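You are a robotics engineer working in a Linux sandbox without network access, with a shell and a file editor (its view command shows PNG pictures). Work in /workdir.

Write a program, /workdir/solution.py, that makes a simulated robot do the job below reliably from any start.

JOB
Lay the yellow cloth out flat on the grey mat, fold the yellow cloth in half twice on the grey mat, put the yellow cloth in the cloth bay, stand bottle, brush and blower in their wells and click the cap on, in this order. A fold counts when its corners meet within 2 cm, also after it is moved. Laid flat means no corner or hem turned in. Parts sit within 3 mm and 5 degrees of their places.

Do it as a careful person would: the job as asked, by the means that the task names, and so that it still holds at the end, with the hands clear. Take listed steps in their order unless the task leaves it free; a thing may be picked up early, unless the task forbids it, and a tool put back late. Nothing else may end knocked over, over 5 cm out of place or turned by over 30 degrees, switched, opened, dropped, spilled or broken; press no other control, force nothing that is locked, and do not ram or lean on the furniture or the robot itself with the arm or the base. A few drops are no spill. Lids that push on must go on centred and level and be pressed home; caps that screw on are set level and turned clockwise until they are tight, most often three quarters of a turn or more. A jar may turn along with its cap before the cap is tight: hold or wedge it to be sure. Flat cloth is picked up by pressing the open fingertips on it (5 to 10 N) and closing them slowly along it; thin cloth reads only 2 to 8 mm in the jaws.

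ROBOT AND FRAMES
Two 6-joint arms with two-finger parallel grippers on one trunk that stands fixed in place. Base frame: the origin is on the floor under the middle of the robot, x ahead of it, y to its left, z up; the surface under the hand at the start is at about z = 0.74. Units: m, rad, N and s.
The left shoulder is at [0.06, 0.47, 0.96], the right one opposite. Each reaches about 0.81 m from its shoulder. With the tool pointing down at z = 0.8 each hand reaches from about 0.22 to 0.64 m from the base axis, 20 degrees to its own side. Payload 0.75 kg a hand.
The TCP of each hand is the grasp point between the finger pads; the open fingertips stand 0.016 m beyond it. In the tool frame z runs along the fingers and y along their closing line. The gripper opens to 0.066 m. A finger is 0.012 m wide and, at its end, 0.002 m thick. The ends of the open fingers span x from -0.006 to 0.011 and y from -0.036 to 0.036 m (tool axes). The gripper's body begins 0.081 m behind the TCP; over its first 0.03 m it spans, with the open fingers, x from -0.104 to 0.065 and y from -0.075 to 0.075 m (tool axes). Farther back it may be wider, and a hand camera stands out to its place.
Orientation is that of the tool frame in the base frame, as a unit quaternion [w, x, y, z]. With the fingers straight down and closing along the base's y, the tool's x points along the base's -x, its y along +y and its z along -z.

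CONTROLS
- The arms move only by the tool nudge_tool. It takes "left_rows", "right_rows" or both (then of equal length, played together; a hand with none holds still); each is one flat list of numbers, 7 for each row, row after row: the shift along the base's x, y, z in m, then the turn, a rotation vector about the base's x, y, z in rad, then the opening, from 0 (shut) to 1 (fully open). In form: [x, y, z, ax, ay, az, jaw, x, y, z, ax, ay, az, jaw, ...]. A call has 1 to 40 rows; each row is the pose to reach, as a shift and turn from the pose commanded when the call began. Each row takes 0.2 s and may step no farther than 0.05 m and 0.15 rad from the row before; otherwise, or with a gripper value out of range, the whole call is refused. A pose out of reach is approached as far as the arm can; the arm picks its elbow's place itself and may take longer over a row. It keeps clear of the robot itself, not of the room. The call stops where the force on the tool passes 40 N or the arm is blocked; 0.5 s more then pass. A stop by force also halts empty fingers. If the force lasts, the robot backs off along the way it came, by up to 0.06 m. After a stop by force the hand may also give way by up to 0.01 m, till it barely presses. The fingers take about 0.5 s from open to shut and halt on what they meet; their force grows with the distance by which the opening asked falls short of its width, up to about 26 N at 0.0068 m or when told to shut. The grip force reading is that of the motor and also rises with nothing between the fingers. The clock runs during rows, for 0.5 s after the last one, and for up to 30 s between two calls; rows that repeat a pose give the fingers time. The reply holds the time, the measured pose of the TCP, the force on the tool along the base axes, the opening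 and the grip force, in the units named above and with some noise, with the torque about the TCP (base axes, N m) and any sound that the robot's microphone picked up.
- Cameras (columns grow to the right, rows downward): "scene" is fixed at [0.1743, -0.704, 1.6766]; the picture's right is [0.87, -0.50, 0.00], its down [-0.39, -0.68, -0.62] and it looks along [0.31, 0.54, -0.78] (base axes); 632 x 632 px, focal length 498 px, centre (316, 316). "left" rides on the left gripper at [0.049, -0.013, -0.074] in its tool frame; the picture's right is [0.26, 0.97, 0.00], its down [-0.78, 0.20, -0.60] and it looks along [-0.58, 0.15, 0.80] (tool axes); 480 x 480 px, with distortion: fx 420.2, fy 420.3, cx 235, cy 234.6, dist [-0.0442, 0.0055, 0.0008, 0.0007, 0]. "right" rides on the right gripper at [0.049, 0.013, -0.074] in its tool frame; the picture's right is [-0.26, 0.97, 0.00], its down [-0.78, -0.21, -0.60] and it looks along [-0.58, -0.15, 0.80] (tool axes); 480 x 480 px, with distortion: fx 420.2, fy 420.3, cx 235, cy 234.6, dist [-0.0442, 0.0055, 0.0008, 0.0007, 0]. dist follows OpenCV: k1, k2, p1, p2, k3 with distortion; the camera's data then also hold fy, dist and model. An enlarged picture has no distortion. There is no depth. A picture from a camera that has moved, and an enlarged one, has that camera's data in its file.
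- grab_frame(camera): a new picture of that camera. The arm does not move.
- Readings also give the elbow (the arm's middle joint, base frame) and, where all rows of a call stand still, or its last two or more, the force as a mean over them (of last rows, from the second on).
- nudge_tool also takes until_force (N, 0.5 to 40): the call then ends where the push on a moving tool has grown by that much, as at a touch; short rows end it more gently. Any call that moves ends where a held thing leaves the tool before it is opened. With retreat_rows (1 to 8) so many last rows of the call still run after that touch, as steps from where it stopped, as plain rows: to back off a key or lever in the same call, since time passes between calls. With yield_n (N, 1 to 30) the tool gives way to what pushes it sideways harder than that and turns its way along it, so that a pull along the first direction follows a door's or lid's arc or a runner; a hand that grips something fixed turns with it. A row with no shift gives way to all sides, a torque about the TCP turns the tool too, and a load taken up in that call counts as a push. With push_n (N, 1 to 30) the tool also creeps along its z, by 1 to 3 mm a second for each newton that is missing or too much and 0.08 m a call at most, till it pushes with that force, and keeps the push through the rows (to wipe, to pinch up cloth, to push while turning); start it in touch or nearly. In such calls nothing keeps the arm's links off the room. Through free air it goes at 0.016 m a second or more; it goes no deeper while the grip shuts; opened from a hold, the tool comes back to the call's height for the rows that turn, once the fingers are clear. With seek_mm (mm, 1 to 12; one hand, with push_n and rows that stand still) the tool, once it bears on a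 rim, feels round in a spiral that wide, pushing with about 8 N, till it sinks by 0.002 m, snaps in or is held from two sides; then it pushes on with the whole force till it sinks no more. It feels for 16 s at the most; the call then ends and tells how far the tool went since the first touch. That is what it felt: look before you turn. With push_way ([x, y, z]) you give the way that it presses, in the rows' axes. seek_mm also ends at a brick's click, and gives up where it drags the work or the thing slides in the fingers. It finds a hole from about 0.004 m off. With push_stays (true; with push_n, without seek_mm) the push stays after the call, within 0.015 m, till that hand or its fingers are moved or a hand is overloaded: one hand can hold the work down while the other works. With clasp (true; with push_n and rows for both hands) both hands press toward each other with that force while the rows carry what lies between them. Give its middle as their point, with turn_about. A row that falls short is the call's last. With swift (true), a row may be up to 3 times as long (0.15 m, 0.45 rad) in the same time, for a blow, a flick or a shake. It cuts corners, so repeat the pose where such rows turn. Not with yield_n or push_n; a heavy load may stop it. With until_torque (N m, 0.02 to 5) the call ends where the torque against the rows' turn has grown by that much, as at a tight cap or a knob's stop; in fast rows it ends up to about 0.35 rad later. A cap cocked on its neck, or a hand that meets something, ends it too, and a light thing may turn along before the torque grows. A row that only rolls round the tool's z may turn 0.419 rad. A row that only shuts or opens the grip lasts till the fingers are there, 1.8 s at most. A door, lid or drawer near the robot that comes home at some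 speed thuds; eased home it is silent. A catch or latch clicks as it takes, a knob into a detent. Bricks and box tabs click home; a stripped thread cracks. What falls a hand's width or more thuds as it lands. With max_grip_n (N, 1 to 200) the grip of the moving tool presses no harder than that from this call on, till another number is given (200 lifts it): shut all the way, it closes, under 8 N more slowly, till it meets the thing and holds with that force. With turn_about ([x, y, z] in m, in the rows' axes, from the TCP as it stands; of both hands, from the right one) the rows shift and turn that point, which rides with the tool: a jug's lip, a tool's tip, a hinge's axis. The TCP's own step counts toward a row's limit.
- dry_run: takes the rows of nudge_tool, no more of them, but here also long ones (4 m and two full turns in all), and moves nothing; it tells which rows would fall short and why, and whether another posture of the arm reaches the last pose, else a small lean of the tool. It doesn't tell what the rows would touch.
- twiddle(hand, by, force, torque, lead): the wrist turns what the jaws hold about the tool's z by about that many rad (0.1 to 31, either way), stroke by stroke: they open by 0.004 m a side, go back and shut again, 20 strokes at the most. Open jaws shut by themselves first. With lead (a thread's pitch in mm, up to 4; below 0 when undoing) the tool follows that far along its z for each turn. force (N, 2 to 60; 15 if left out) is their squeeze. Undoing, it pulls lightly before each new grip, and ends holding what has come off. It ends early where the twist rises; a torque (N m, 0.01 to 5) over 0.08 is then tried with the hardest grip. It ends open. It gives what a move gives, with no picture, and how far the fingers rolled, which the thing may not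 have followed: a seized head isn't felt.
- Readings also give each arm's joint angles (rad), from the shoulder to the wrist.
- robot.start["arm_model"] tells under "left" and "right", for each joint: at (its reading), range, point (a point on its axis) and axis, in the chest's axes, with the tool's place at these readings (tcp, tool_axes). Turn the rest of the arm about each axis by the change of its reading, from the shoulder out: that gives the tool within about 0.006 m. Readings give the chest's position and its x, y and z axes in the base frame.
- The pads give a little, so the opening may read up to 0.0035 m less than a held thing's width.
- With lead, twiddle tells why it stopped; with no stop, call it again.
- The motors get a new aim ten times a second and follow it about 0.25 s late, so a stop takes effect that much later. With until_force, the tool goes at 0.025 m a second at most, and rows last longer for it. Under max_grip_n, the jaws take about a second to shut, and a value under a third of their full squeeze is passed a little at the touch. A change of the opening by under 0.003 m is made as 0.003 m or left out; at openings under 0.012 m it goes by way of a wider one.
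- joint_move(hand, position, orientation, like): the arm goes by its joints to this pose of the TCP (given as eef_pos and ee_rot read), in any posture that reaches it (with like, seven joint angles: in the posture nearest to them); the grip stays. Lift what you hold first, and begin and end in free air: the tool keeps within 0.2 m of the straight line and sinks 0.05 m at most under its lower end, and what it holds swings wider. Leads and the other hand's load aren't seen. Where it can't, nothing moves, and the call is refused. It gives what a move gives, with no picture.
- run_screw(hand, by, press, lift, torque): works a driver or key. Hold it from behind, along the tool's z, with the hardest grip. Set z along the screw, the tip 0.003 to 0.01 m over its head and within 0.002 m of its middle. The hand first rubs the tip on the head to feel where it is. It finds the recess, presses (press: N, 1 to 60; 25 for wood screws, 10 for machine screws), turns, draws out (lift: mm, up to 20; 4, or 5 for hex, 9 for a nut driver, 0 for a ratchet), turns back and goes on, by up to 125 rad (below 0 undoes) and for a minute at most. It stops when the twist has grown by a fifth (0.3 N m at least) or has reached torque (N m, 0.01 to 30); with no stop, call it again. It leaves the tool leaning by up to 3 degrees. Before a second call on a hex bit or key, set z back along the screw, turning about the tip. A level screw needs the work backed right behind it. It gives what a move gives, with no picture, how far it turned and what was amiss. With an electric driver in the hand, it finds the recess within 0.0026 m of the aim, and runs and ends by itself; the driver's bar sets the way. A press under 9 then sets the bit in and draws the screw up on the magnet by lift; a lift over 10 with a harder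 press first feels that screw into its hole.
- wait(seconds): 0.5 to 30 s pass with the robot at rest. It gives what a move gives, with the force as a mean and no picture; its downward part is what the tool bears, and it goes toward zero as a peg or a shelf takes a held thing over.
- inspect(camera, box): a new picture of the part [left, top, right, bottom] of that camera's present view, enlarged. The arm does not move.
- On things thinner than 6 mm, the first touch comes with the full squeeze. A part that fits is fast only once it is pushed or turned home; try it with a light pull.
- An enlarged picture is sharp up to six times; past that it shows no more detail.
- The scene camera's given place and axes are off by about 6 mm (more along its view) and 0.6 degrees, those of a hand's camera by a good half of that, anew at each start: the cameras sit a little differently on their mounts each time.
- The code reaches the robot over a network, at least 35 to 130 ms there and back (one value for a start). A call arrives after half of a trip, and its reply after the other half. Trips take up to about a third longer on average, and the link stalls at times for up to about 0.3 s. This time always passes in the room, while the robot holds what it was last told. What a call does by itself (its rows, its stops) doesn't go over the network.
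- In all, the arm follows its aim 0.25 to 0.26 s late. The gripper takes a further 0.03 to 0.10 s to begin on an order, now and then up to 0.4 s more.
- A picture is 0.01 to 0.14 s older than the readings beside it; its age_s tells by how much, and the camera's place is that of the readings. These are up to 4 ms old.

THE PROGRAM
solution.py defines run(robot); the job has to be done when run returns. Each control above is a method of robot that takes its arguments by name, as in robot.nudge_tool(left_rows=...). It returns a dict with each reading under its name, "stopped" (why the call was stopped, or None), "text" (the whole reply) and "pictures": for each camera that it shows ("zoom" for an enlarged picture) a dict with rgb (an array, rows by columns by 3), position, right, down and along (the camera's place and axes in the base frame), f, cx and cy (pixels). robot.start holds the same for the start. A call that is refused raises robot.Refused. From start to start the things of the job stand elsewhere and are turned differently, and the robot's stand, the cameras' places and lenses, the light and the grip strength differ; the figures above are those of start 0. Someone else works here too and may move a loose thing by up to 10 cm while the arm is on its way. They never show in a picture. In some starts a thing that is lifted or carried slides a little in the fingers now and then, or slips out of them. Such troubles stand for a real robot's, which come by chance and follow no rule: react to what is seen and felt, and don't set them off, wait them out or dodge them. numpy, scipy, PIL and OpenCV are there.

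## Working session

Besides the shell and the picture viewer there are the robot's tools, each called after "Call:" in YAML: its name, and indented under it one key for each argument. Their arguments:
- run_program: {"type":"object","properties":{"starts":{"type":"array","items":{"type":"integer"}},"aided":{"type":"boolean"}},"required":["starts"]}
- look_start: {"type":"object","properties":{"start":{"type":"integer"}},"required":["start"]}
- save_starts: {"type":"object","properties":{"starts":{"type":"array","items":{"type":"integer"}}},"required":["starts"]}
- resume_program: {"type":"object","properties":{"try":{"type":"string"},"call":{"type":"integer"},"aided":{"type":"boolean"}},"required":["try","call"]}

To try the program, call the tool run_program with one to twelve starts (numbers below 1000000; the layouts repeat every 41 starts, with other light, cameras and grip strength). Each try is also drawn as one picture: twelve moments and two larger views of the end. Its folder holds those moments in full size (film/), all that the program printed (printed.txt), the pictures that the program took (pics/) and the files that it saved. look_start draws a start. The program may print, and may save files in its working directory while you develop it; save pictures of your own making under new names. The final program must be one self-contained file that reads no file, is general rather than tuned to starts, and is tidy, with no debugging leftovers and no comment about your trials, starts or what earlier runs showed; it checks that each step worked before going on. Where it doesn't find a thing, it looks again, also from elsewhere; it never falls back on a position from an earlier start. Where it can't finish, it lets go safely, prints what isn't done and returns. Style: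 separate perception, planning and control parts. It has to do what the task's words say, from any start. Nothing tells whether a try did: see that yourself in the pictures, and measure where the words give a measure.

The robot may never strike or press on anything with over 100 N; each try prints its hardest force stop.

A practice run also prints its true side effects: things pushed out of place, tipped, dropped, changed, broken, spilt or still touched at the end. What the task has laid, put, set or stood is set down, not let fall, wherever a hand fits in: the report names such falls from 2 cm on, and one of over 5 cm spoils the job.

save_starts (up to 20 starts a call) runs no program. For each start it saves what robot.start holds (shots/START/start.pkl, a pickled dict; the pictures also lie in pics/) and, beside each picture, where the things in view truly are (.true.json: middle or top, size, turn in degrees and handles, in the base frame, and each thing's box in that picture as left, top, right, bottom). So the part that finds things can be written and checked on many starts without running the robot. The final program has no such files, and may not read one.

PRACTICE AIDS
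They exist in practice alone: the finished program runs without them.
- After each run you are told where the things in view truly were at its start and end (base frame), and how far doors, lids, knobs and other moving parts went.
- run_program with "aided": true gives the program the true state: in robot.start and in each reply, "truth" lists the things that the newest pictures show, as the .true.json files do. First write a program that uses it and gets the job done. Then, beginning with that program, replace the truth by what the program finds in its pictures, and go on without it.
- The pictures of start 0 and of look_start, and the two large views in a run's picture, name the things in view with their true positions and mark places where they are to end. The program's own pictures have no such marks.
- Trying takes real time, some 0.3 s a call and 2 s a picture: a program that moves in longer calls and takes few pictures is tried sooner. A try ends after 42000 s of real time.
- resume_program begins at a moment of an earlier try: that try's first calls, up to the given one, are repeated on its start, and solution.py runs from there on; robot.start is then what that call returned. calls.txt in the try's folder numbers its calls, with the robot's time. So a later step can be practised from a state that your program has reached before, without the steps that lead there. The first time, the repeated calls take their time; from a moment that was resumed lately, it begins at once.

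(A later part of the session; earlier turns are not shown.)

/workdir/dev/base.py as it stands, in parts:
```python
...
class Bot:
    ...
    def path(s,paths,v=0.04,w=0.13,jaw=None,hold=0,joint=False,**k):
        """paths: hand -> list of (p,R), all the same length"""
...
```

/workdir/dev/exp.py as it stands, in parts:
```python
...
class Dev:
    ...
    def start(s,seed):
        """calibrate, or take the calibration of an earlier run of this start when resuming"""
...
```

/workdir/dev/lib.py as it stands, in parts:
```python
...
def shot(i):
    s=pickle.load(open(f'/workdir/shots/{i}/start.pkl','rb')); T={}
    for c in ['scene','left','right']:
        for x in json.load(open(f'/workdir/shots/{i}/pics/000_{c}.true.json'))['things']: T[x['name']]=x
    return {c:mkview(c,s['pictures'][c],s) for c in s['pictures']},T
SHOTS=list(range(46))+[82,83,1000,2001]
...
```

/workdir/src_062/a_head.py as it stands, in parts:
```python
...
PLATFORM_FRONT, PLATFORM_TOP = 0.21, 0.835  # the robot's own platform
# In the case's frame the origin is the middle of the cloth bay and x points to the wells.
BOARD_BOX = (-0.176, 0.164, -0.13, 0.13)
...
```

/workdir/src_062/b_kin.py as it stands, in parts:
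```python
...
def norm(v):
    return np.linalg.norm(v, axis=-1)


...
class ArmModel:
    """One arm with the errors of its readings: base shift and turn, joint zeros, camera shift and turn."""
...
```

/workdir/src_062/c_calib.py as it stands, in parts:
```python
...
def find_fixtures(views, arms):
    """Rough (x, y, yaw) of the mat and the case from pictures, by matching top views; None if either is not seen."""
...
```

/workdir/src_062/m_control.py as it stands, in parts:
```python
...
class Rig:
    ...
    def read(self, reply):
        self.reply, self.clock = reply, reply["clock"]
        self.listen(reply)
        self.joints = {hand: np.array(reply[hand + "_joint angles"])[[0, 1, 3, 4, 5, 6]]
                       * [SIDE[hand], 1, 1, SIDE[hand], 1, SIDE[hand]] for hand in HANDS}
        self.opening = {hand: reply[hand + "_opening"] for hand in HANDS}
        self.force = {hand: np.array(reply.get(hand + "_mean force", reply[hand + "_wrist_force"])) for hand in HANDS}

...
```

```bash
cd /workdir; sed -n 1,260p src/c_calib.py
```

```text
# ======================================================================================================
# Perception: pictures and calibration
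# ======================================================================================================
# Colours as (log R/G, log B/G, log G); only differences between them are used, so light and cast drop out.
COLOURS = {"table": (-0.24, 0.19, 0.0), "mat": (-0.055, 0.025, -0.33), "board": (-0.43, -0.17, -0.2),
           "board side": (-0.05, -0.2, -0.6), "case": (-0.2, 0.35, -0.75), "block": (-0.045, 0.045, 0.0),
           "block side": (-0.045, 0.045, -0.45), "well": (-0.07, 0.08, -0.95)}
COLOUR_SPREAD = np.array([0.09, 0.09, 0.42])


def sample(image, pixels, outside=9.0):
    pixels = np.asarray(pixels, np.float32)
    flat = pixels.reshape(-1, 2)
    width = 4096
    padded = np.zeros((-(-max(len(flat), 1) // width) * width, 2), np.float32)
    padded[:len(flat)] = flat
    values = cv2.remap(image, padded.reshape(-1, width, 2), None, cv2.INTER_LINEAR,
                       borderMode=cv2.BORDER_CONSTANT, borderValue=(outside,) * 4)
    return values.reshape((-1,) + image.shape[2:])[:len(flat)].reshape(pixels.shape[:-1] + image.shape[2:])


def fill(image, polygon, value):
    cv2.fillPoly(image, [np.round(np.clip(polygon, -3000, 3000) * 16).astype(np.int32)], value, shift=4)


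class View:
    """A picture with its camera. `pose` is the camera's true pose as far as it is known."""

    def __init__(self, camera, picture, joints, opening):
        self.camera, self.rgb, self.joints, self.opening = camera, picture["rgb"], joints, opening
        axes = np.column_stack([picture["right"], picture["down"], picture["along"]])
        self.read = Pose(picture["position"], Rotation.from_matrix(axes).as_matrix())
        self.pose = self.read
        self.focal = np.array([picture["f"], picture.get("fy", picture["f"])], float)
        self.centre = np.array([picture["cx"], picture["cy"]], float)
        self.dist = np.array(picture.get("dist", np.zeros(5)), float)
        self.size = np.array(self.rgb.shape[1::-1])

    def colours(self, blur=0.7):
        logs = np.log(cv2.GaussianBlur(self.rgb.astype(np.float32), (0, 0), blur) + 4)
        return np.dstack([logs[..., 0] - logs[..., 1], logs[..., 2] - logs[..., 1], logs[..., 1]])

    def project(self, points, pose=None):
        pose = pose or self.pose
        local = (np.asarray(points) - pose.p) @ pose.r
        xy = np.clip(local[..., :2] / np.maximum(local[..., 2:], 1e-3), -2, 2)
        x, y, k = xy[..., 0], xy[..., 1], self.dist
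        r2 = x * x + y * y
        gain = 1 + r2 * (k[0] + r2 * (k[1] + r2 * k[4]))
        return self.centre + self.focal * np.stack([x * gain + 2 * k[2] * x * y + k[3] * (r2 + 2 * x * x),
                                                    y * gain + k[2] * (r2 + 2 * y * y) + 2 * k[3] * x * y], -1)

    def rays(self, pixels):
        pixels = np.asarray(pixels, float)
        matrix = np.array([[self.focal[0], 0, self.centre[0]], [0, self.focal[1], self.centre[1]], [0, 0, 1]])
        xy = cv2.undistortPoints(pixels.reshape(-1, 1, 2), matrix, self.dist).reshape(pixels.shape)
        return unit(at_height(xy, 1.0) @ self.pose.r.T)

    def on_plane(self, pixels, z):
        rays = self.rays(pixels)
        return self.pose.p + rays * ((z - self.pose.p[2]) / np.minimum(rays[..., 2], -1e-3))[..., None]

    def shows(self, points, margin=0):
        pixels = self.project(points)
        ahead = (np.asarray(points) - self.pose.p) @ self.pose.r[:, 2] > 0.03
        return ahead & np.all((pixels >= margin) & (pixels <= self.size - 1 - margin), -1)

    def edge_normals(self, points, tangents, pose=None):
        pixels = self.project(points, pose)
        along = unit(self.project(points + 1e-3 * unit(tangents), pose) - pixels)
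        return pixels, np.column_stack([-along[:, 1], along[:, 0]])

    def sharpen(self, pixels, normals):
        """Move edge pixels along their normals to the middle of the colour step."""
        steps = np.arange(-2.5, 2.6, 0.25)
        image = cv2.GaussianBlur(self.rgb.astype(np.float32), (0, 0), 0.6)
        lines = sample(image, pixels[:, None] + steps[:, None] * normals[:, None])
        change = lines[:, -3:].mean(1) - lines[:, :3].mean(1)
        slope = np.maximum(((lines[:, 2:] - lines[:, :-2]) * change[:, None]).sum(-1), 0) ** 2 + 1e-6
        return pixels + normals * np.clip(slope @ steps[1:-1] / slope.sum(1), -1, 1)[:, None]


def rectangle(box, z):
    x0, x1, y0, y1 = box
    return np.array([[x0, y0, z], [x1, y0, z], [x1, y1, z], [x0, y1, z]])


def circle(x, y, radius, z, n=24):
    angles = np.linspace(0, 2 * np.pi, n, endpoint=False)
    return np.column_stack([x + radius * np.cos(angles), y + radius * np.sin(angles), np.full(n, z)])


def outline_points(polygon, step):
    """Points along a closed polygon, and its direction at each."""
    points, tangents = [], []
    for a, b in zip(polygon, np.roll(polygon, -1, 0)):
        n = max(1, int(norm(b - a) / step))
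        points.append(a + (np.arange(n)[:, None] + 0.5) / n * (b - a))
        tangents.append(np.tile(b - a, (n, 1)))
    return np.vstack(points), np.vstack(tangents)


def fixture_faces(name, eye):
    """The faces of the mat or of the case on its board that are seen from `eye`, back to front."""
    if name == "mat":
        return [(rectangle((-MAT_HALF, MAT_HALF) * 2, TABLE + 0.0005), "mat")]
    faces = []
    for box, foot, top, colour, side in ((BOARD_BOX, TABLE, BOARD_TOP, "board", "board side"),
                                         (CASE_BOX, BOARD_TOP, CASE_TOP, "case", "case")):
        rim = rectangle(box, top)
        for a, b in zip(rim, np.roll(rim, -1, 0)):
            if np.cross(b - a, UP) @ (eye - a) > 0:
                faces.append((np.array([a, b, at_height(b, foot), at_height(a, foot)]), side))
        faces.append((rim, colour))
    block = rectangle(BLOCK_BOX, CASE_TOP)
    if eye[0] < BLOCK_BOX[0]:
        faces.append((np.vstack([block[[0, 3]], at_height(block[[3, 0]], BAY_FLOOR)]), "block side"))
    faces.append((block, "block"))
    return faces + [(circle(*well, CASE_TOP), "well") for well in WELLS.values()]


def fixture_edges(view, pose, fixtures, gap):
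    """The fixtures' edges as a camera at `pose` should see them: points, directions, colour steps, weights, owners."""
    border = 120
    faces = [(frame(polygon), colour, owner) for owner, (name, frame) in enumerate(fixtures.items())
             for polygon, colour in fixture_faces(name, frame.inv()(pose.p))]
    labels = np.zeros(view.size[::-1] + 2 * border, np.uint8)
    for index, (polygon, _, _) in enumerate(faces):
        bent = np.vstack([np.linspace(a, b, 6) for a, b in zip(polygon, np.roll(polygon, -1, 0))])
        fill(labels, view.project(bent, pose) + border, index + 1)
    colours = np.array([COLOURS["table"]] + [COLOURS[colour] for _, colour, _ in faces])
    found = []
    for index, (polygon, colour, owner) in enumerate(faces):
        if colour in ("case", "block side"):
            continue
        points, tangents = outline_points(polygon, 0.006 if colour in ("block", "well") else 0.01)
        pixels, normals = view.edge_normals(points, tangents, pose)
        keep = ((points - pose.p) @ pose.r[:, 2] > 0.05) & np.all((pixels > -110) & (pixels < view.size + 110), 1)
        sides = [labels[tuple(np.round(pixels[keep] + border + s * gap * normals[keep]).astype(int).T[::-1])]
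                 for s in (1, -1)]
        step = colours[sides[0]] - colours[sides[1]]
        seen = (np.maximum(*sides) == index + 1) & np.any(step != 0, 1)
        weight = 0.3 if colour.startswith("board") else 1.0
        found.append((points[keep][seen], tangents[keep][seen], step[seen], np.full(seen.sum(), weight),
                      np.full(seen.sum(), owner)))
    return [np.concatenate(column) for column in zip(*found)]


def step_match(seen, expected):
    return np.exp(-0.5 * (((seen - expected) / COLOUR_SPREAD) ** 2).sum(-1))


def find_steps(colours, pixels, normals, expected, reach):
    """Search along the normals for the expected colour steps. Gives the pixels, and which were found."""
    offsets = np.arange(-reach - 3, reach + 3.1, 0.5)
    lines = sample(colours, pixels[:, None] + offsets[:, None] * normals[:, None])
    expected = expected[:, None]
    weights = expected / COLOUR_SPREAD ** 2
    slope = ((lines[:, 6:-2] - lines[:, 2:-6]) * weights).sum(-1) / (weights * expected).sum(-1)
    fitting = np.where(step_match(lines[:, 8:] - lines[:, :-8], expected) > 0.1, slope, 0)
    rows, best = np.arange(len(pixels)), fitting[:, 2:-2].argmax(1) + 2
    before, peak, after = slope[rows, best - 2], slope[rows, best], slope[rows, best + 2]
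    found = (fitting[rows, best] > 0.3) & (peak >= before) & (peak >= after)
    shift = offsets[4:-4][best] + np.clip((before - after) / (2 * (before - 2 * peak + after) - 1e-9), -1, 1)
    return pixels + shift[:, None] * normals, found


def aim_roughly(view, pose, fixtures, reach, rolls):
    """Turn the camera's pose so that the fixtures' edges fall near those in the picture."""
    colours = view.colours(1.5)
    points, tangents, expected = (column[::2] for column in fixture_edges(view, pose, fixtures, 4)[:3])
    grid = np.arange(-reach, reach + 1, 4)
    shifts = np.stack(np.meshgrid(grid, grid), -1).reshape(-1, 1, 2)
    best_score, best = 0.0, pose
    for roll in rolls:
        rolled = Pose(pose.p, pose.r @ rot_z(roll))
        pixels, normals = view.edge_normals(points, tangents, rolled)
        seen = sample(colours, pixels + shifts + 4 * normals) - sample(colours, pixels + shifts - 4 * normals)
        scores = np.maximum(0, step_match(seen, expected) - 1.5 * step_match(0, expected)).sum(1)
        if scores.max() > best_score:
            du, dv = shifts[scores.argmax(), 0] / view.focal
            best_score, best = scores.max(), Pose(pose.p, rolled.r @ rot_exp([dv, -du, 0]))
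    return best


def nudged(pose, by):
    return Pose(pose.p + by[:3], pose.r @ rot_exp(by[3:6]))


def numeric_jacobian(function, size, step=1e-5):
    value = function(np.zeros(size))
    return value, np.column_stack([(function(step * e) - value) / step for e in np.eye(size)])


class Calibration:
    """Both arms' errors, the scene camera's error and the places of mat and case, fitted to all pictures."""
    SLOTS = {"left": slice(0, 18), "right": slice(18, 36), "scene": slice(36, 42)}
    FIXTURES = slice(42, 48)
    PRIOR = np.concatenate([ArmModel.PRIOR, ArmModel.PRIOR, [0.007] * 3, [0.008] * 3, [0.03, 0.03, 0.1] * 2])
    UNSTEADINESS = np.array([3e-4] * 3 + [7e-4] * 3)  # of a single picture's pose, beyond the model

    def __init__(self, mat, case):
        """mat and case: rough (x, y, yaw)."""
        self.rough = np.concatenate([mat, case])
        self.sightings, self.finger_sightings = [], []
        self.grey = {}  # by camera: the colour of neutral grey
        self.covariance = np.diag(self.PRIOR ** 2)
        self.adopt(np.zeros(48))

    def adopt(self, errors):
        self.errors = errors
        self.arm = {hand: ArmModel(hand, errors[self.SLOTS[hand]]) for hand in HANDS}
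        self.fixtures = self.frames(errors[self.FIXTURES])
        self.mat, self.case = self.fixtures["mat"], self.fixtures["case"]

    def frames(self, errors):
        places = (self.rough + errors).reshape(2, 3)
        return {name: Pose([x, y, 0], rot_z(yaw)) for name, (x, y, yaw) in zip(("mat", "case"), places)}

    def camera_pose(self, view):
        if view.camera == "scene":
            return nudged(view.read, self.errors[self.SLOTS["scene"]])
        arm = self.arm[view.camera]
        return arm.true_tool(view.joints[view.camera], view.read @ CAMERA_MOUNT[view.camera].inv()) @ arm.mount

    def pose_jacobian(self, view, pose):
        """How the camera's pose and the fixtures' places follow from the errors."""
        jacobian = np.zeros((12, 48))
        jacobian[6:, self.FIXTURES] = np.eye(6)
        own = jacobian[:6, self.SLOTS[view.camera]]
        if view.camera == "scene":
            own[:] = np.eye(6)
            return jacobian
        arm = self.arm[view.camera]
        axes, points, tool = arm_frames(view.camera, view.joints[view.camera] + arm.zeros)
        axes, points = np.vstack([np.eye(3), axes]), np.vstack([points[[0, 0, 0]], points])
        own[:3, :3], own[:3, 12:15], own[3:, 15:18] = np.eye(3), tool.r, np.eye(3)
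        own[:3, 3:12], own[3:, 3:12] = np.cross(axes, pose.p - points).T, (axes @ pose.r).T
        return jacobian

    def edge_residuals(self, view, pose, places, edges):
        """Pixel residuals of found edges, and their Jacobian for the camera's pose and the fixtures' places."""
        local, owners, pixels, normals, weights = edges

        def residuals(by):
            mat, case = self.frames(places + by[6:]).values()
            points = np.where(owners[:, None] == 0, mat(local), case(local))
            return weights * ((view.project(points, nudged(pose, by)) - pixels) * normals).sum(1)
        return numeric_jacobian(residuals, 12)

    def register(self, view):
        """Fit the fixtures to a picture. Gives the fitted pose and places with their information, or None."""
        start = self.camera_pose(view)
        jacobian = self.pose_jacobian(view, start)
        spread = jacobian @ self.covariance @ jacobian.T + np.diag(np.r_[3 * self.UNSTEADINESS, [1e-4] * 6] ** 2)
        relative = np.sqrt(np.diag(spread))
        pose, places, colours = start, self.errors[self.FIXTURES].copy(), view.colours()
        rough = relative[3:6].max() > 0.007
        if rough:
            rolls = np.radians([-6, -4, -2, 0, 2, 4, 6] if relative[5] > 0.015 else [0])
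```

```bash
cd /workdir; sed -n 340,458p src/c_calib.py; cat dev/t_first.py | cut -c1-200; sed -n 1,30p dev/lib.py | cut -c1-200
```

```text
                slot = slice(self.SLOTS[hand].start + 12, self.SLOTS[hand].stop)
                normal[slot, slot] += information
                gradient[slot] += information @ (self.errors[slot] - errors)
            self.covariance = np.linalg.inv(normal)
            self.adopt(self.errors - self.covariance @ gradient)
        for view, *_ in self.sightings:
            view.pose = self.camera_pose(view)

    def doubt(self, hand, point):
        """The standard error of the hand's place near a point, relative to the case."""
        q = self.arm[hand].joints(Pose(point, tool_turn(bearing(point - SHOULDER[hand]), 0.3)))
        if q is None:
            return np.inf
        axes, points, _ = arm_frames(hand, q)
        axes, points = np.vstack([np.eye(3), axes]), np.vstack([points[[0, 0, 0]], points])
        jacobian = np.zeros((3, 48))
        jacobian[:, self.SLOTS[hand]][:, :12] = np.hstack([np.eye(3), np.cross(axes, point - points).T])
        jacobian[:, 45:48] = -np.column_stack([np.eye(3)[:, :2], np.cross(UP, point - self.case.p)])
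        return np.sqrt(np.trace(jacobian @ self.covariance @ jacobian.T))


def robot_mask(view, arms):
    """Pixels that the robot itself may cover."""
    mask = np.zeros(view.size[::-1], np.uint8)
    for hand in HANDS:
        if hand == view.camera:
            tool = view.pose @ arms[hand].mount.inv()
            inward = np.array([0, (JAW_SPAN - view.opening[hand]) / 2 + 0.001, 0])
            hull = np.vstack([FINGER + [0, 0, 0.002], [[0.035, 0.036, -0.05], [0.035, 0.08, -0.06],
                                                       [-0.03, 0.037, -0.06], [-0.03, 0.08, -0.06]]]) - inward
            for side in (1, -1):
                points = hull * [1, side, 1]
                pairs = np.linspace(points[:, None], points[None], 8).reshape(-1, 3)
                pairs = tool(pairs)[(tool(pairs) - view.pose.p) @ view.pose.r[:, 2] > 0.01]
                fill(mask, cv2.convexHull(view.project(pairs).astype(np.float32))[:, 0], 1)
            mask = cv2.dilate(mask, np.ones((5, 5), np.uint8))
            continue
        for centre, radius in zip(*robot_balls(arms[hand], view.joints[hand])):
            depth = (centre - view.pose.p) @ view.pose.r[:, 2]
            if depth > 0.05:
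                pixel = tuple(int(v) for v in np.clip(view.project(centre), -5000, 5000))
                cv2.circle(mask, pixel, int(1.1 * radius * view.focal[0] / depth) + 2, 1, -1)
    return mask > 0


# Balls (x, y, z, radius) that cover a gripper, in its tool frame.
GRIPPER_BALLS = np.array(
    [[0.004, y, 0.006, 0.011] for y in (-0.034, -0.017, 0, 0.017, 0.034)]
    + [[0.002, y, -0.015, 0.016] for y in (-0.038, 0, 0.038)] + [[0, y, -0.045, 0.024] for y in (-0.044, 0, 0.044)]
    + [[0, y, -0.088, 0.032] for y in (-0.05, 0, 0.05)] + [[0.047, y, -0.09, 0.02] for y in (-0.013, 0.013)]
    + [[-0.045, 0, -0.11, 0.028], [-0.078, -0.012, -0.108, 0.028], [-0.078, 0.012, -0.108, 0.028],
       [0, 0, -0.13, 0.042], [0, 0, -0.165, 0.04]])
FINGER_BALLS = 11  # so many of them, the first, cover the fingers


def robot_balls(arm, q):
    """Centres and radii of balls that cover an arm; the gripper's come first."""
    _, points, tool = arm_frames(arm.hand, q + arm.zeros)
    shoulder, elbow, wrist = points[0], points[2], points[3]
    centres = np.vstack([tool(GRIPPER_BALLS[:, :3]), np.linspace(wrist, elbow, 8), np.linspace(elbow, shoulder, 8),
                         shoulder - np.outer([0.06, 0.12], UP)])
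    return arm.base(centres), np.r_[GRIPPER_BALLS[:, 3], [0.045] * 8, [0.05] * 8, 0.08, 0.11]


def table_colour(colours):
    """The commonest bluish colour among samples from the table's plane."""
    bluish = colours[(colours[:, 1] - colours[:, 0] > 0.15) & (colours[:, 1] > -0.05) & (colours[:, 2] < 8)]
    bluish = bluish[::max(1, len(bluish) // 1500)]
    if len(bluish) < 20:
        return None
    bluish = bluish[bluish[:, 2] > np.percentile(bluish[:, 2], 90) - 0.55]
    near = norm(bluish[:, None, :2] - bluish[None, :, :2]) < 0.05
    return np.median(bluish[near[near.sum(1).argmax()]], 0)


def find_fixtures(views, arms):
    """Rough (x, y, yaw) of the mat and the case from pictures, by matching top views; None if either is not seen."""
    cell, corner, shape = 0.01, np.array([-0.1, -1.1]), (120, 190)
    ground = at_height(corner + cell * np.stack(np.indices(shape), -1), BOARD_TOP)
    names = ("table", "mat", "board", "case")
    votes = np.zeros(shape + (len(names),), np.float32)
    seen = np.zeros(shape, np.float32)
    for view in views:
        pixels = view.project(ground)
        clear = view.shows(ground) & (sample(robot_mask(view, arms).astype(np.float32), pixels) < 0.5)
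        clear &= ground[..., 0] > PLATFORM_FRONT
        colours = sample(view.colours(1.2), pixels)
        table = table_colour(colours[clear])
        if table is None:
            continue
        for k, name in enumerate(names):
            miss = (colours - table - np.subtract(COLOURS[name], COLOURS["table"])) / [0.08, 0.08, 0.35]
            votes[..., k] += clear * np.exp(-0.5 * (miss ** 2).sum(-1))
        seen += clear
    votes /= np.maximum(seen, 1)[..., None]
    local = at_height(cell * (np.stack(np.indices((59, 59)), -1) - 29), 0.0)
    places = []
    for name, yaws in (("mat", np.arange(-45, 45, 3)), ("case", np.arange(-180, 180, 4))):
        best = (0.0, None)
        for yaw in np.radians(yaws):
            x, y = (local @ rot_z(yaw))[..., :2].transpose(2, 0, 1)

            def inside(box, grow=0.0):
                return (x > box[0] - grow) & (x < box[1] + grow) & (y > box[2] - grow) & (y < box[3] + grow)
            pattern = np.zeros(local.shape[:2] + (len(names),), np.float32)
            if name == "mat":
                box = (-MAT_HALF, MAT_HALF) * 2
                pattern[inside(box, 0.03)], pattern[inside(box)] = (1, -1, 0, 0), (-1, 1, -1, -1)
            else:
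                pattern[inside(BOARD_BOX, 0.02)], pattern[inside(BOARD_BOX)] = (0.3, 0, -1, 0), (-1, -1, 2, -1)
                pattern[inside(CASE_BOX)], pattern[inside(BLOCK_BOX)] = (-0.5, -0.5, -2, 2), (-0.5, 1, -1, -1)
            scores = cv2.matchTemplate(votes, pattern, cv2.TM_CCORR) / np.maximum(pattern, 0).sum()
            if scores.max() > best[0]:
                index = np.array(np.unravel_index(scores.argmax(), scores.shape))
                best = (scores.max(), np.r_[corner + cell * (index + 29), yaw])
        if best[0] < 0.1:
            return None
        places.append(best[1])
    return places
import sys,re; sys.path.insert(0,'/workdir/dev')
from devrun import *
seen=set()
for p in sorted(glob.glob('/workdir/runs/049_start*')+glob.glob('/workdir/runs/05[12]_start*')):
    run=p.split('/')[-1]; k=run.split('start')[1]
    if k in seen: continue
    seen.add(k); D=load_dev(run); cal=D['cal']; room=Room(cal); room.leaflet,room.leaflet_half=Pose(*D['leaflet']),LEAFLET_HALF+.02
    e=[e for e in D['events'] if e['kind']=='outline'][0]; o=Outline.__new__(Outline); o.tips=[Tip(*t) for t in e['tips']]; o.centre=e['centre']
    h,t=first_corner(room,o,[]); print(k,h[0],norm((e['C']-t.point)[:,:2]).argmin(),r3(t.point[:2]),end=' | ')
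print()
D=load_dev('052_start7'); cal=D['cal']; room=Room(cal); room.leaflet,room.leaflet_half=Pose(*D['leaflet']),LEAFLET_HALF+.02
room.bay_filled=True
for n in WELLS: room.parts[n]=seat_of(room,n)
part=Part.resting('cap',cal.case,cal.case([-.144,.030,0]),None); room.parts['cap']=part
J={h:resting_joints(room,h) for h in HANDS}; t=time.time()
g,place,pose=plan_move(room,J,part,[seat_of(room,'cap')]); print(g.pitch,g.depth,g.pose.r[:,2],pose.r[:,2],time.time()-t)
import os,glob,pickle,sys,json
os.environ.setdefault('OMP_NUM_THREADS','1'); os.environ.setdefault('OPENBLAS_NUM_THREADS','1')
for _f in sorted(glob.glob('/workdir/src/*.py')): exec(compile(open(_f).read(),_f,'exec'))
np.set_printoptions(precision=4,suppress=True,linewidth=170)
from montage import montage
def rd_joints(r):
    return {h:np.array(r[h+'_joint angles'])[[0,1,3,4,5,6]]*[SIDE[h],1,1,SIDE[h],1,SIDE[h]] for h in HANDS}
def mkview(cam,pic,r): return View(cam,pic,rd_joints(r),{h:r[h+'_opening'] for h in HANDS})
def shot(i):
    s=pickle.load(open(f'/workdir/shots/{i}/start.pkl','rb')); T={}
    for c in ['scene','left','right']:
        for x in json.load(open(f'/workdir/shots/{i}/pics/000_{c}.true.json'))['things']: T[x['name']]=x
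    return {c:mkview(c,s['pictures'][c],s) for c in s['pictures']},T
SHOTS=list(range(46))+[82,83,1000,2001]
def load_log(run):
    L=pickle.load(open(f'/workdir/runs/{run}/log.pkl','rb'))
    for e in L:
        v=View.__new__(View); v.__dict__.update(e['view']); v.pose=Pose(*v.pose); v.read=Pose(*v.read); e['v']=v
    return L
def load_cal(seed):
    rough,err,cov,bay,pic,_=pickle.load(open(f'/workdir/dev/cal_{seed}.pkl','rb')); cal=Calibration(rough[:3],rough[3:]); cal.adopt(err); cal.covariance=cov; cal.bay=bay; return cal
```

```bash
cd /workdir; cat > dev/t_fix.py <<'E'
import sys; sys.path.insert(0,'/workdir/dev')
from lib import *
src=open('/workdir/src/c_calib.py').read(); src=src[src.index('def find_fixtures'):].replace("        if best[0] < 0.1:\n            return None\n","        SC.append(round(float(best[0]),2))\n").replace("        if table is None:\n","        TB.append(None if table is None else table.round(2).tolist())\n        if table is None:\n")
exec(src); arms={h:ArmModel(h,np.zeros(18)) for h in HANDS}
S=[int(x) for x in sys.argv[1:]] or SHOTS+[108]+list(range(500,519)); out=[]
for i in S:
    V,T=shot(i); SC=[]; TB=[]; P=find_fixtures(list(V.values()),arms); b=np.array(T['cloth bay']['top'][:2]) if 'cloth bay' in T else np.array([np.nan]*2)
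    e=[round(1000*norm(P[0][:2]-b-[.012,.35])),round(np.degrees(P[0][2])),round(1000*norm(P[1][:2]-b)),round(np.degrees(P[1][2]))]
    out.append((min(SC),i,SC,e,TB))
for o in sorted(out)[:9]: print(*o[1:])
print(np.max([np.abs(o[3]) for o in out],0),np.percentile([o[2] for o in out],[0,10,50],axis=0))
E
python dev/t_fix.py; python - <<'E'
import pickle,numpy as np
for i in (108,0,500,501):
    s=pickle.load(open(f'/workdir/shots/{i}/start.pkl','rb')); print(i,s['left_joint angles'],s['left_eef_pos'],s['left_wrist_force'],s['right_joint angles'],s['right_eef_pos'])
E
```

```text
108 [0.61, 0.08] [5, 0, 17, 0] [[-0.12999999523162842, 0.14000000059604645, 4.78000020980835], [-0.07999999821186066, 0.10000000149011612, 5.070000171661377], [-0.12999999523162842, 0.11999999731779099, 4.880000114440918]]
4 [0.69, 0.13] [21, 0, 10, 0] [[-0.1899999976158142, 0.20000000298023224, 4.710000038146973], [-0.20999999344348907, 0.1899999976158142, 5.150000095367432], [-0.20000000298023224, 0.20999999344348907, 4.789999961853027]]
514 [0.58, 0.13] [11, 0, 10, -4] [[-0.07999999821186066, 0.09000000357627869, 4.909999847412109], [-0.10000000149011612, 0.09000000357627869, 5.150000095367432], [-0.14000000059604645, 0.10999999940395355, 5.019999980926514]]
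2001 [0.74, 0.13] [5, 0, 3, 0] [[-0.20000000298023224, 0.1599999964237213, 4.659999847412109], [-0.14000000059604645, 0.14000000059604645, 5.039999961853027], [-0.2199999988079071, 0.20000000298023224, 4.829999923706055]]
11 [0.5, 0.16] [18, 0, 16, 0] [[-0.12999999523162842, 0.14000000059604645, 4.869999885559082], [-0.1899999976158142, 0.17000000178813934, 5.179999828338623], [-0.20000000298023224, 0.1599999964237213, 4.989999771118164]]
33 [0.54, 0.16] [11, 0, 10, 0] [[-0.12999999523162842, 0.14000000059604645, 4.800000190734863], [-0.17000000178813934, 0.17000000178813934, 5.079999923706055], [-0.18000000715255737, 0.17000000178813934, 4.71999979019165]]
9 [0.65, 0.17] [18, 0, 16, 0] [[-0.10000000149011612, 0.14000000059604645, 4.940000057220459], [-0.20000000298023224, 0.18000000715255737, 5.139999866485596], [-0.1899999976158142, 0.18000000715255737, 4.960000038146973]]
12 [0.55, 0.17] [11, 0, 12, 4] [[-0.10000000149011612, 0.05999999865889549, 4.900000095367432], [-0.14000000059604645, 0.10999999940395355, 5.110000133514404], [-0.12999999523162842, 0.10000000149011612, 4.96999979019165]]
38 [0.62, 0.17] [11, 0, 3, 0] [[-0.20999999344348907, 0.1599999964237213, 4.75], [-0.1599999964237213, 0.14000000059604645, 4.940000057220459], [-0.14000000059604645, 0.14000000059604645, 4.880000114440918]]
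[36  3 31  8] [[0.33  0.08 ]
 [0.439 0.17 ]
 [0.575 0.235]]
108 [1.03, 1.047, 0.0, 0.187, 0.002, 1.927, 1.028] [0.3526, -0.018, 0.9581] [-0.3, 0.1, -0.3] [0.363, -0.356, 0.0, 1.976, -0.002, 1.531, 0.36] [0.2932, -0.382, 1.0474]
0 [1.093, 0.536, 0.0, 0.846, 0.0, 1.773, 1.091] [0.2888, 0.0295, 1.0438] [-0.4, 0.9, -0.6] [0.435, -0.07, 0.0, 1.56, 0.002, 1.662, 0.431] [0.3643, -0.3288, 1.0875]
500 [0.981, 0.644, 0.0, 0.939, 0.0, 1.576, 0.977] [0.3519, 0.0345, 0.9614] [0.3, 0.3, -0.4] [0.464, -0.131, 0.0, 1.958, 0.0, 1.325, 0.463] [0.3355, -0.332, 0.9894]
501 [0.93, 0.41, 0.0, 1.239, 0.002, 1.506, 0.927] [0.341, 0.0928, 0.988] [-0.8, 1.5, -0.5] [0.689, 0.054, 0.0, 1.625, -0.002, 1.471, 0.689] [0.3473, -0.2334, 1.024]
```

```bash
cd /workdir; ls runs/062_start108; cat runs/062_start108/calls.txt | cut -c1-300; cat runs/062_start108/trace.txt | cut -c1-420; sed -n 1,180p src/b_kin.py | grep -n "def joints" -A32 | head -90
```

```text
calls.txt
film
film.png
job.py
log.txt
pics
printed.txt
solution.py
trace.txt
1 2.4 s nudge_tool
2 2.5 s grab_frame
3 2.5 s grab_frame
4 2.6 s grab_frame
5 5.2 s nudge_tool
6 5.3 s grab_frame
7 5.3 s grab_frame
8 5.4 s grab_frame
9 8.2 s nudge_tool
10 8.3 s grab_frame
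11 8.3 s grab_frame
12 8.4 s grab_frame
1 2.4 {'left_rows': 13, 'right_rows': 13} ('l', [383, 33, 1001], [8, -13, 9], 0.0659) ('r', [307, -369, 1055], [9, 4, 6], 0.0659) stopped in row 5 (left hand): the force on the tool passed its limit at 40 N (the readings are from after the stop); the commanded pose is now the measured one
5 5.2 {'left_rows': 11, 'right_rows': 11} ('l', [386, 47, 1000], [13, -17, 10], 0.0659) ('r', [308, -368, 1056], [4, 4, 4], 0.0659) stopped in row 3 (left hand): the force on the tool passed its limit at 40 N (the readings are from after the stop); the commanded pose is now the measured one
9 8.2 {'left_rows': 11, 'right_rows': 11} ('l', [404, 74, 1008], [16, -19, 4], 0.0659) ('r', [320, -354, 1068], [-8, -4, -7], 0.0659) 
177:    def joints(self, pose, like=None):
178-        """The joint readings at which the tool truly has this pose, or None if it is out of reach."""
179-        q = inverse(self.hand, self.base.inv() @ pose, like)
180-        return q - self.zeros if q is not None and within_limits(q - self.zeros) else None
```

```bash
cd /workdir; sed -n 62,150p src/b_kin.py; python - <<'E'
import pickle,numpy as np,glob
s=pickle.load(open(f'/workdir/shots/108/start.pkl','rb')); print([j['range'] for j in s['arm_model']['left']['joints']] if 'joints' in s['arm_model']['left'] else s['arm_model']['left'])
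L=[]
for f in glob.glob('/workdir/shots/*/start.pkl'):
    s=pickle.load(open(f,'rb')); L.append((s['left_joint angles'][3],s['right_joint angles'][3],int(f.split('/')[-2])))
print(sorted(L)[:14])
E
```

```text
class Pose:
    """A place p and a turn r (columns: the frame's axes)."""

    def __init__(self, p, r):
        self.p, self.r = np.asarray(p, float), np.asarray(r, float)

    def __matmul__(self, other):
        return Pose(self.p + self.r @ other.p, self.r @ other.r)

    def __call__(self, points):
        return np.asarray(points) @ self.r.T + self.p

    def inv(self):
        return Pose(-self.p @ self.r, self.r.T)

    def shifted(self, by):
        return Pose(self.p + by, self.r)

    def towards(self, other, t):
        return Pose(self.p + t * (other.p - self.p), rot_exp(t * rot_log(other.r @ self.r.T)) @ self.r)

    def gap(self, other):
        """Distance and angle to another pose."""
        cosine = (np.trace(other.r @ self.r.T) - 1) / 2
        return norm(other.p - self.p), np.arccos(np.clip(cosine, -1, 1))


def camera_mount(hand):
    side = SIDE[hand]
    axes = np.array([[-0.256 * side, 0.9667, 0.0], [-0.7756, -0.2055 * side, -0.5968],
                     [-0.577, -0.1527 * side, 0.8024]]).T
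    return Pose([0.0487, 0.0129 * side, -0.0737], Rotation.from_matrix(axes).as_matrix())


CAMERA_MOUNT = {hand: camera_mount(hand) for hand in HANDS}


def tool_turn(facing, tilt=0.0, roll=0.0):
    """Fingers down and closing across the bearing `facing`, then tilted that way and rolled."""
    return rot_z(facing) @ rot_y(np.pi - tilt) @ rot_z(-roll)


def arm_frames(hand, q):
    """Joint axes, a point on each axis, and the tool's pose for the six joint angles q."""
    shoulder = SHOULDER[hand]
    waist = rot_z(q[0])
    upper = waist @ rot_y(q[1])
    elbow = shoulder + upper @ UPPER_ARM
    fore = upper @ rot_y(q[2])
    wrist = elbow + FOREARM * fore[:, 2]
    rolled = fore @ rot_z(q[3])
    tool = rolled @ rot_y(q[4]) @ rot_z(q[5])
    axes = np.array([UP, waist[:, 1], waist[:, 1], fore[:, 2], rolled[:, 1], tool[:, 2]])
    points = np.array([shoulder, shoulder, elbow, wrist, wrist, wrist])
    return axes, points, Pose(wrist + WRIST_TO_TCP * tool[:, 2], tool)


def forward(hand, q):
    return arm_frames(hand, q)[2]


def inverse(hand, pose, like=None):
    """The elbow-up joint angles for a tool pose, or None: those nearest to `like`, else those with the wrist bent down."""
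    wrist = pose.p - WRIST_TO_TCP * pose.r[:, 2] - SHOULDER[hand]
    upper, crank = norm(UPPER_ARM), np.arctan2(UPPER_ARM[0], UPPER_ARM[2])
    cosine = (wrist @ wrist - upper ** 2 - FOREARM ** 2) / (2 * upper * FOREARM)
    if abs(cosine) > 1:
        return None
    bend = np.arccos(cosine)
    lean = np.arctan2(np.hypot(*wrist[:2]), wrist[2]) - np.arctan2(FOREARM * np.sin(bend), upper + FOREARM * cosine)
    arm = [bearing(wrist), lean - crank, bend + crank]
    m = (rot_z(arm[0]) @ rot_y(lean + bend)).T @ pose.r
    options = [np.array(arm + [np.arctan2(s * m[1, 2], s * m[0, 2]), s * np.arccos(np.clip(m[2, 2], -1, 1)),
                               np.arctan2(s * m[2, 1], -s * m[2, 0])]) for s in (1, -1)]
    return options[0] if like is None else min(options, key=lambda q: np.abs(q - like).sum())


def within_limits(q):
    return q is not None and bool(np.all(q >= JOINT_LOW) and np.all(q <= JOINT_HIGH))


def servo_lead(hand, q):
    """How far each joint's aim must lead it: the sag under gravity, and the friction's half width."""
    axes, points, tool = arm_frames(hand, q)
    shoulder, elbow, wrist = points[0], points[2], points[3]
    masses = [(0.79, shoulder + 0.68 * (elbow - shoulder), 1), (0.73, elbow + 0.62 * (wrist - elbow), 2),
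              (0.82, wrist + 0.096 * tool.r[:, 2], 4)]
{'at': [1.03044, 1.04667, 0.0, 0.18745, 0.0014, 1.92667, 1.02765], 'range': [[-3.05433, 3.05433], [-1.81514, 1.22173], [0.0, 0.0], [0.03491, 3.10669], [-3.05433, 3.05433], [-1.8326, 2.19911], [-3.05433, 3.05433]], 'point': [[0.06, 0.47, -0.048], [0.06, 0.47, 0.0], [0.06, 0.47, 0.0], [0.2089, 0.2217, 0.0986], [0.3061, 0.0598, 0.1647], [0.3546, -0.0211, 0.1977], [0.3535, -0.0194, 0.093]], 'axis': [[0.0, 0.0, -1.0], [0.8575, 0.5144, 0.0], [0.0, 0.0, 0.0], [0.8575, 0.5144, 0.0], [-0.4855, 0.8094, -0.3304], [0.8578, 0.5141, -0.0013], [0.0109, -0.0157, 0.9998]], 'slides': [False, False, False, False, False, False, False], 'tcp': [0.3525, -0.018, -0.002], 'tool_axes': [[-0.9999, 0.0024, 0.0101], [0.0026, 0.9999, 0.0157], [-0.0101, 0.0157, -0.9998]]}
[(0.187, 1.976, 108), (0.431, 1.908, 27), (0.522, 1.834, 37), (0.548, 1.637, 29), (0.553, 1.915, 16), (0.588, 1.534, 506), (0.597, 1.562, 14), (0.606, 1.634, 33), (0.625, 1.585, 509), (0.635, 1.957, 518), (0.644, 1.714, 21), (0.667, 1.393, 1), (0.696, 1.524, 17), (0.717, 1.686, 514)]
```

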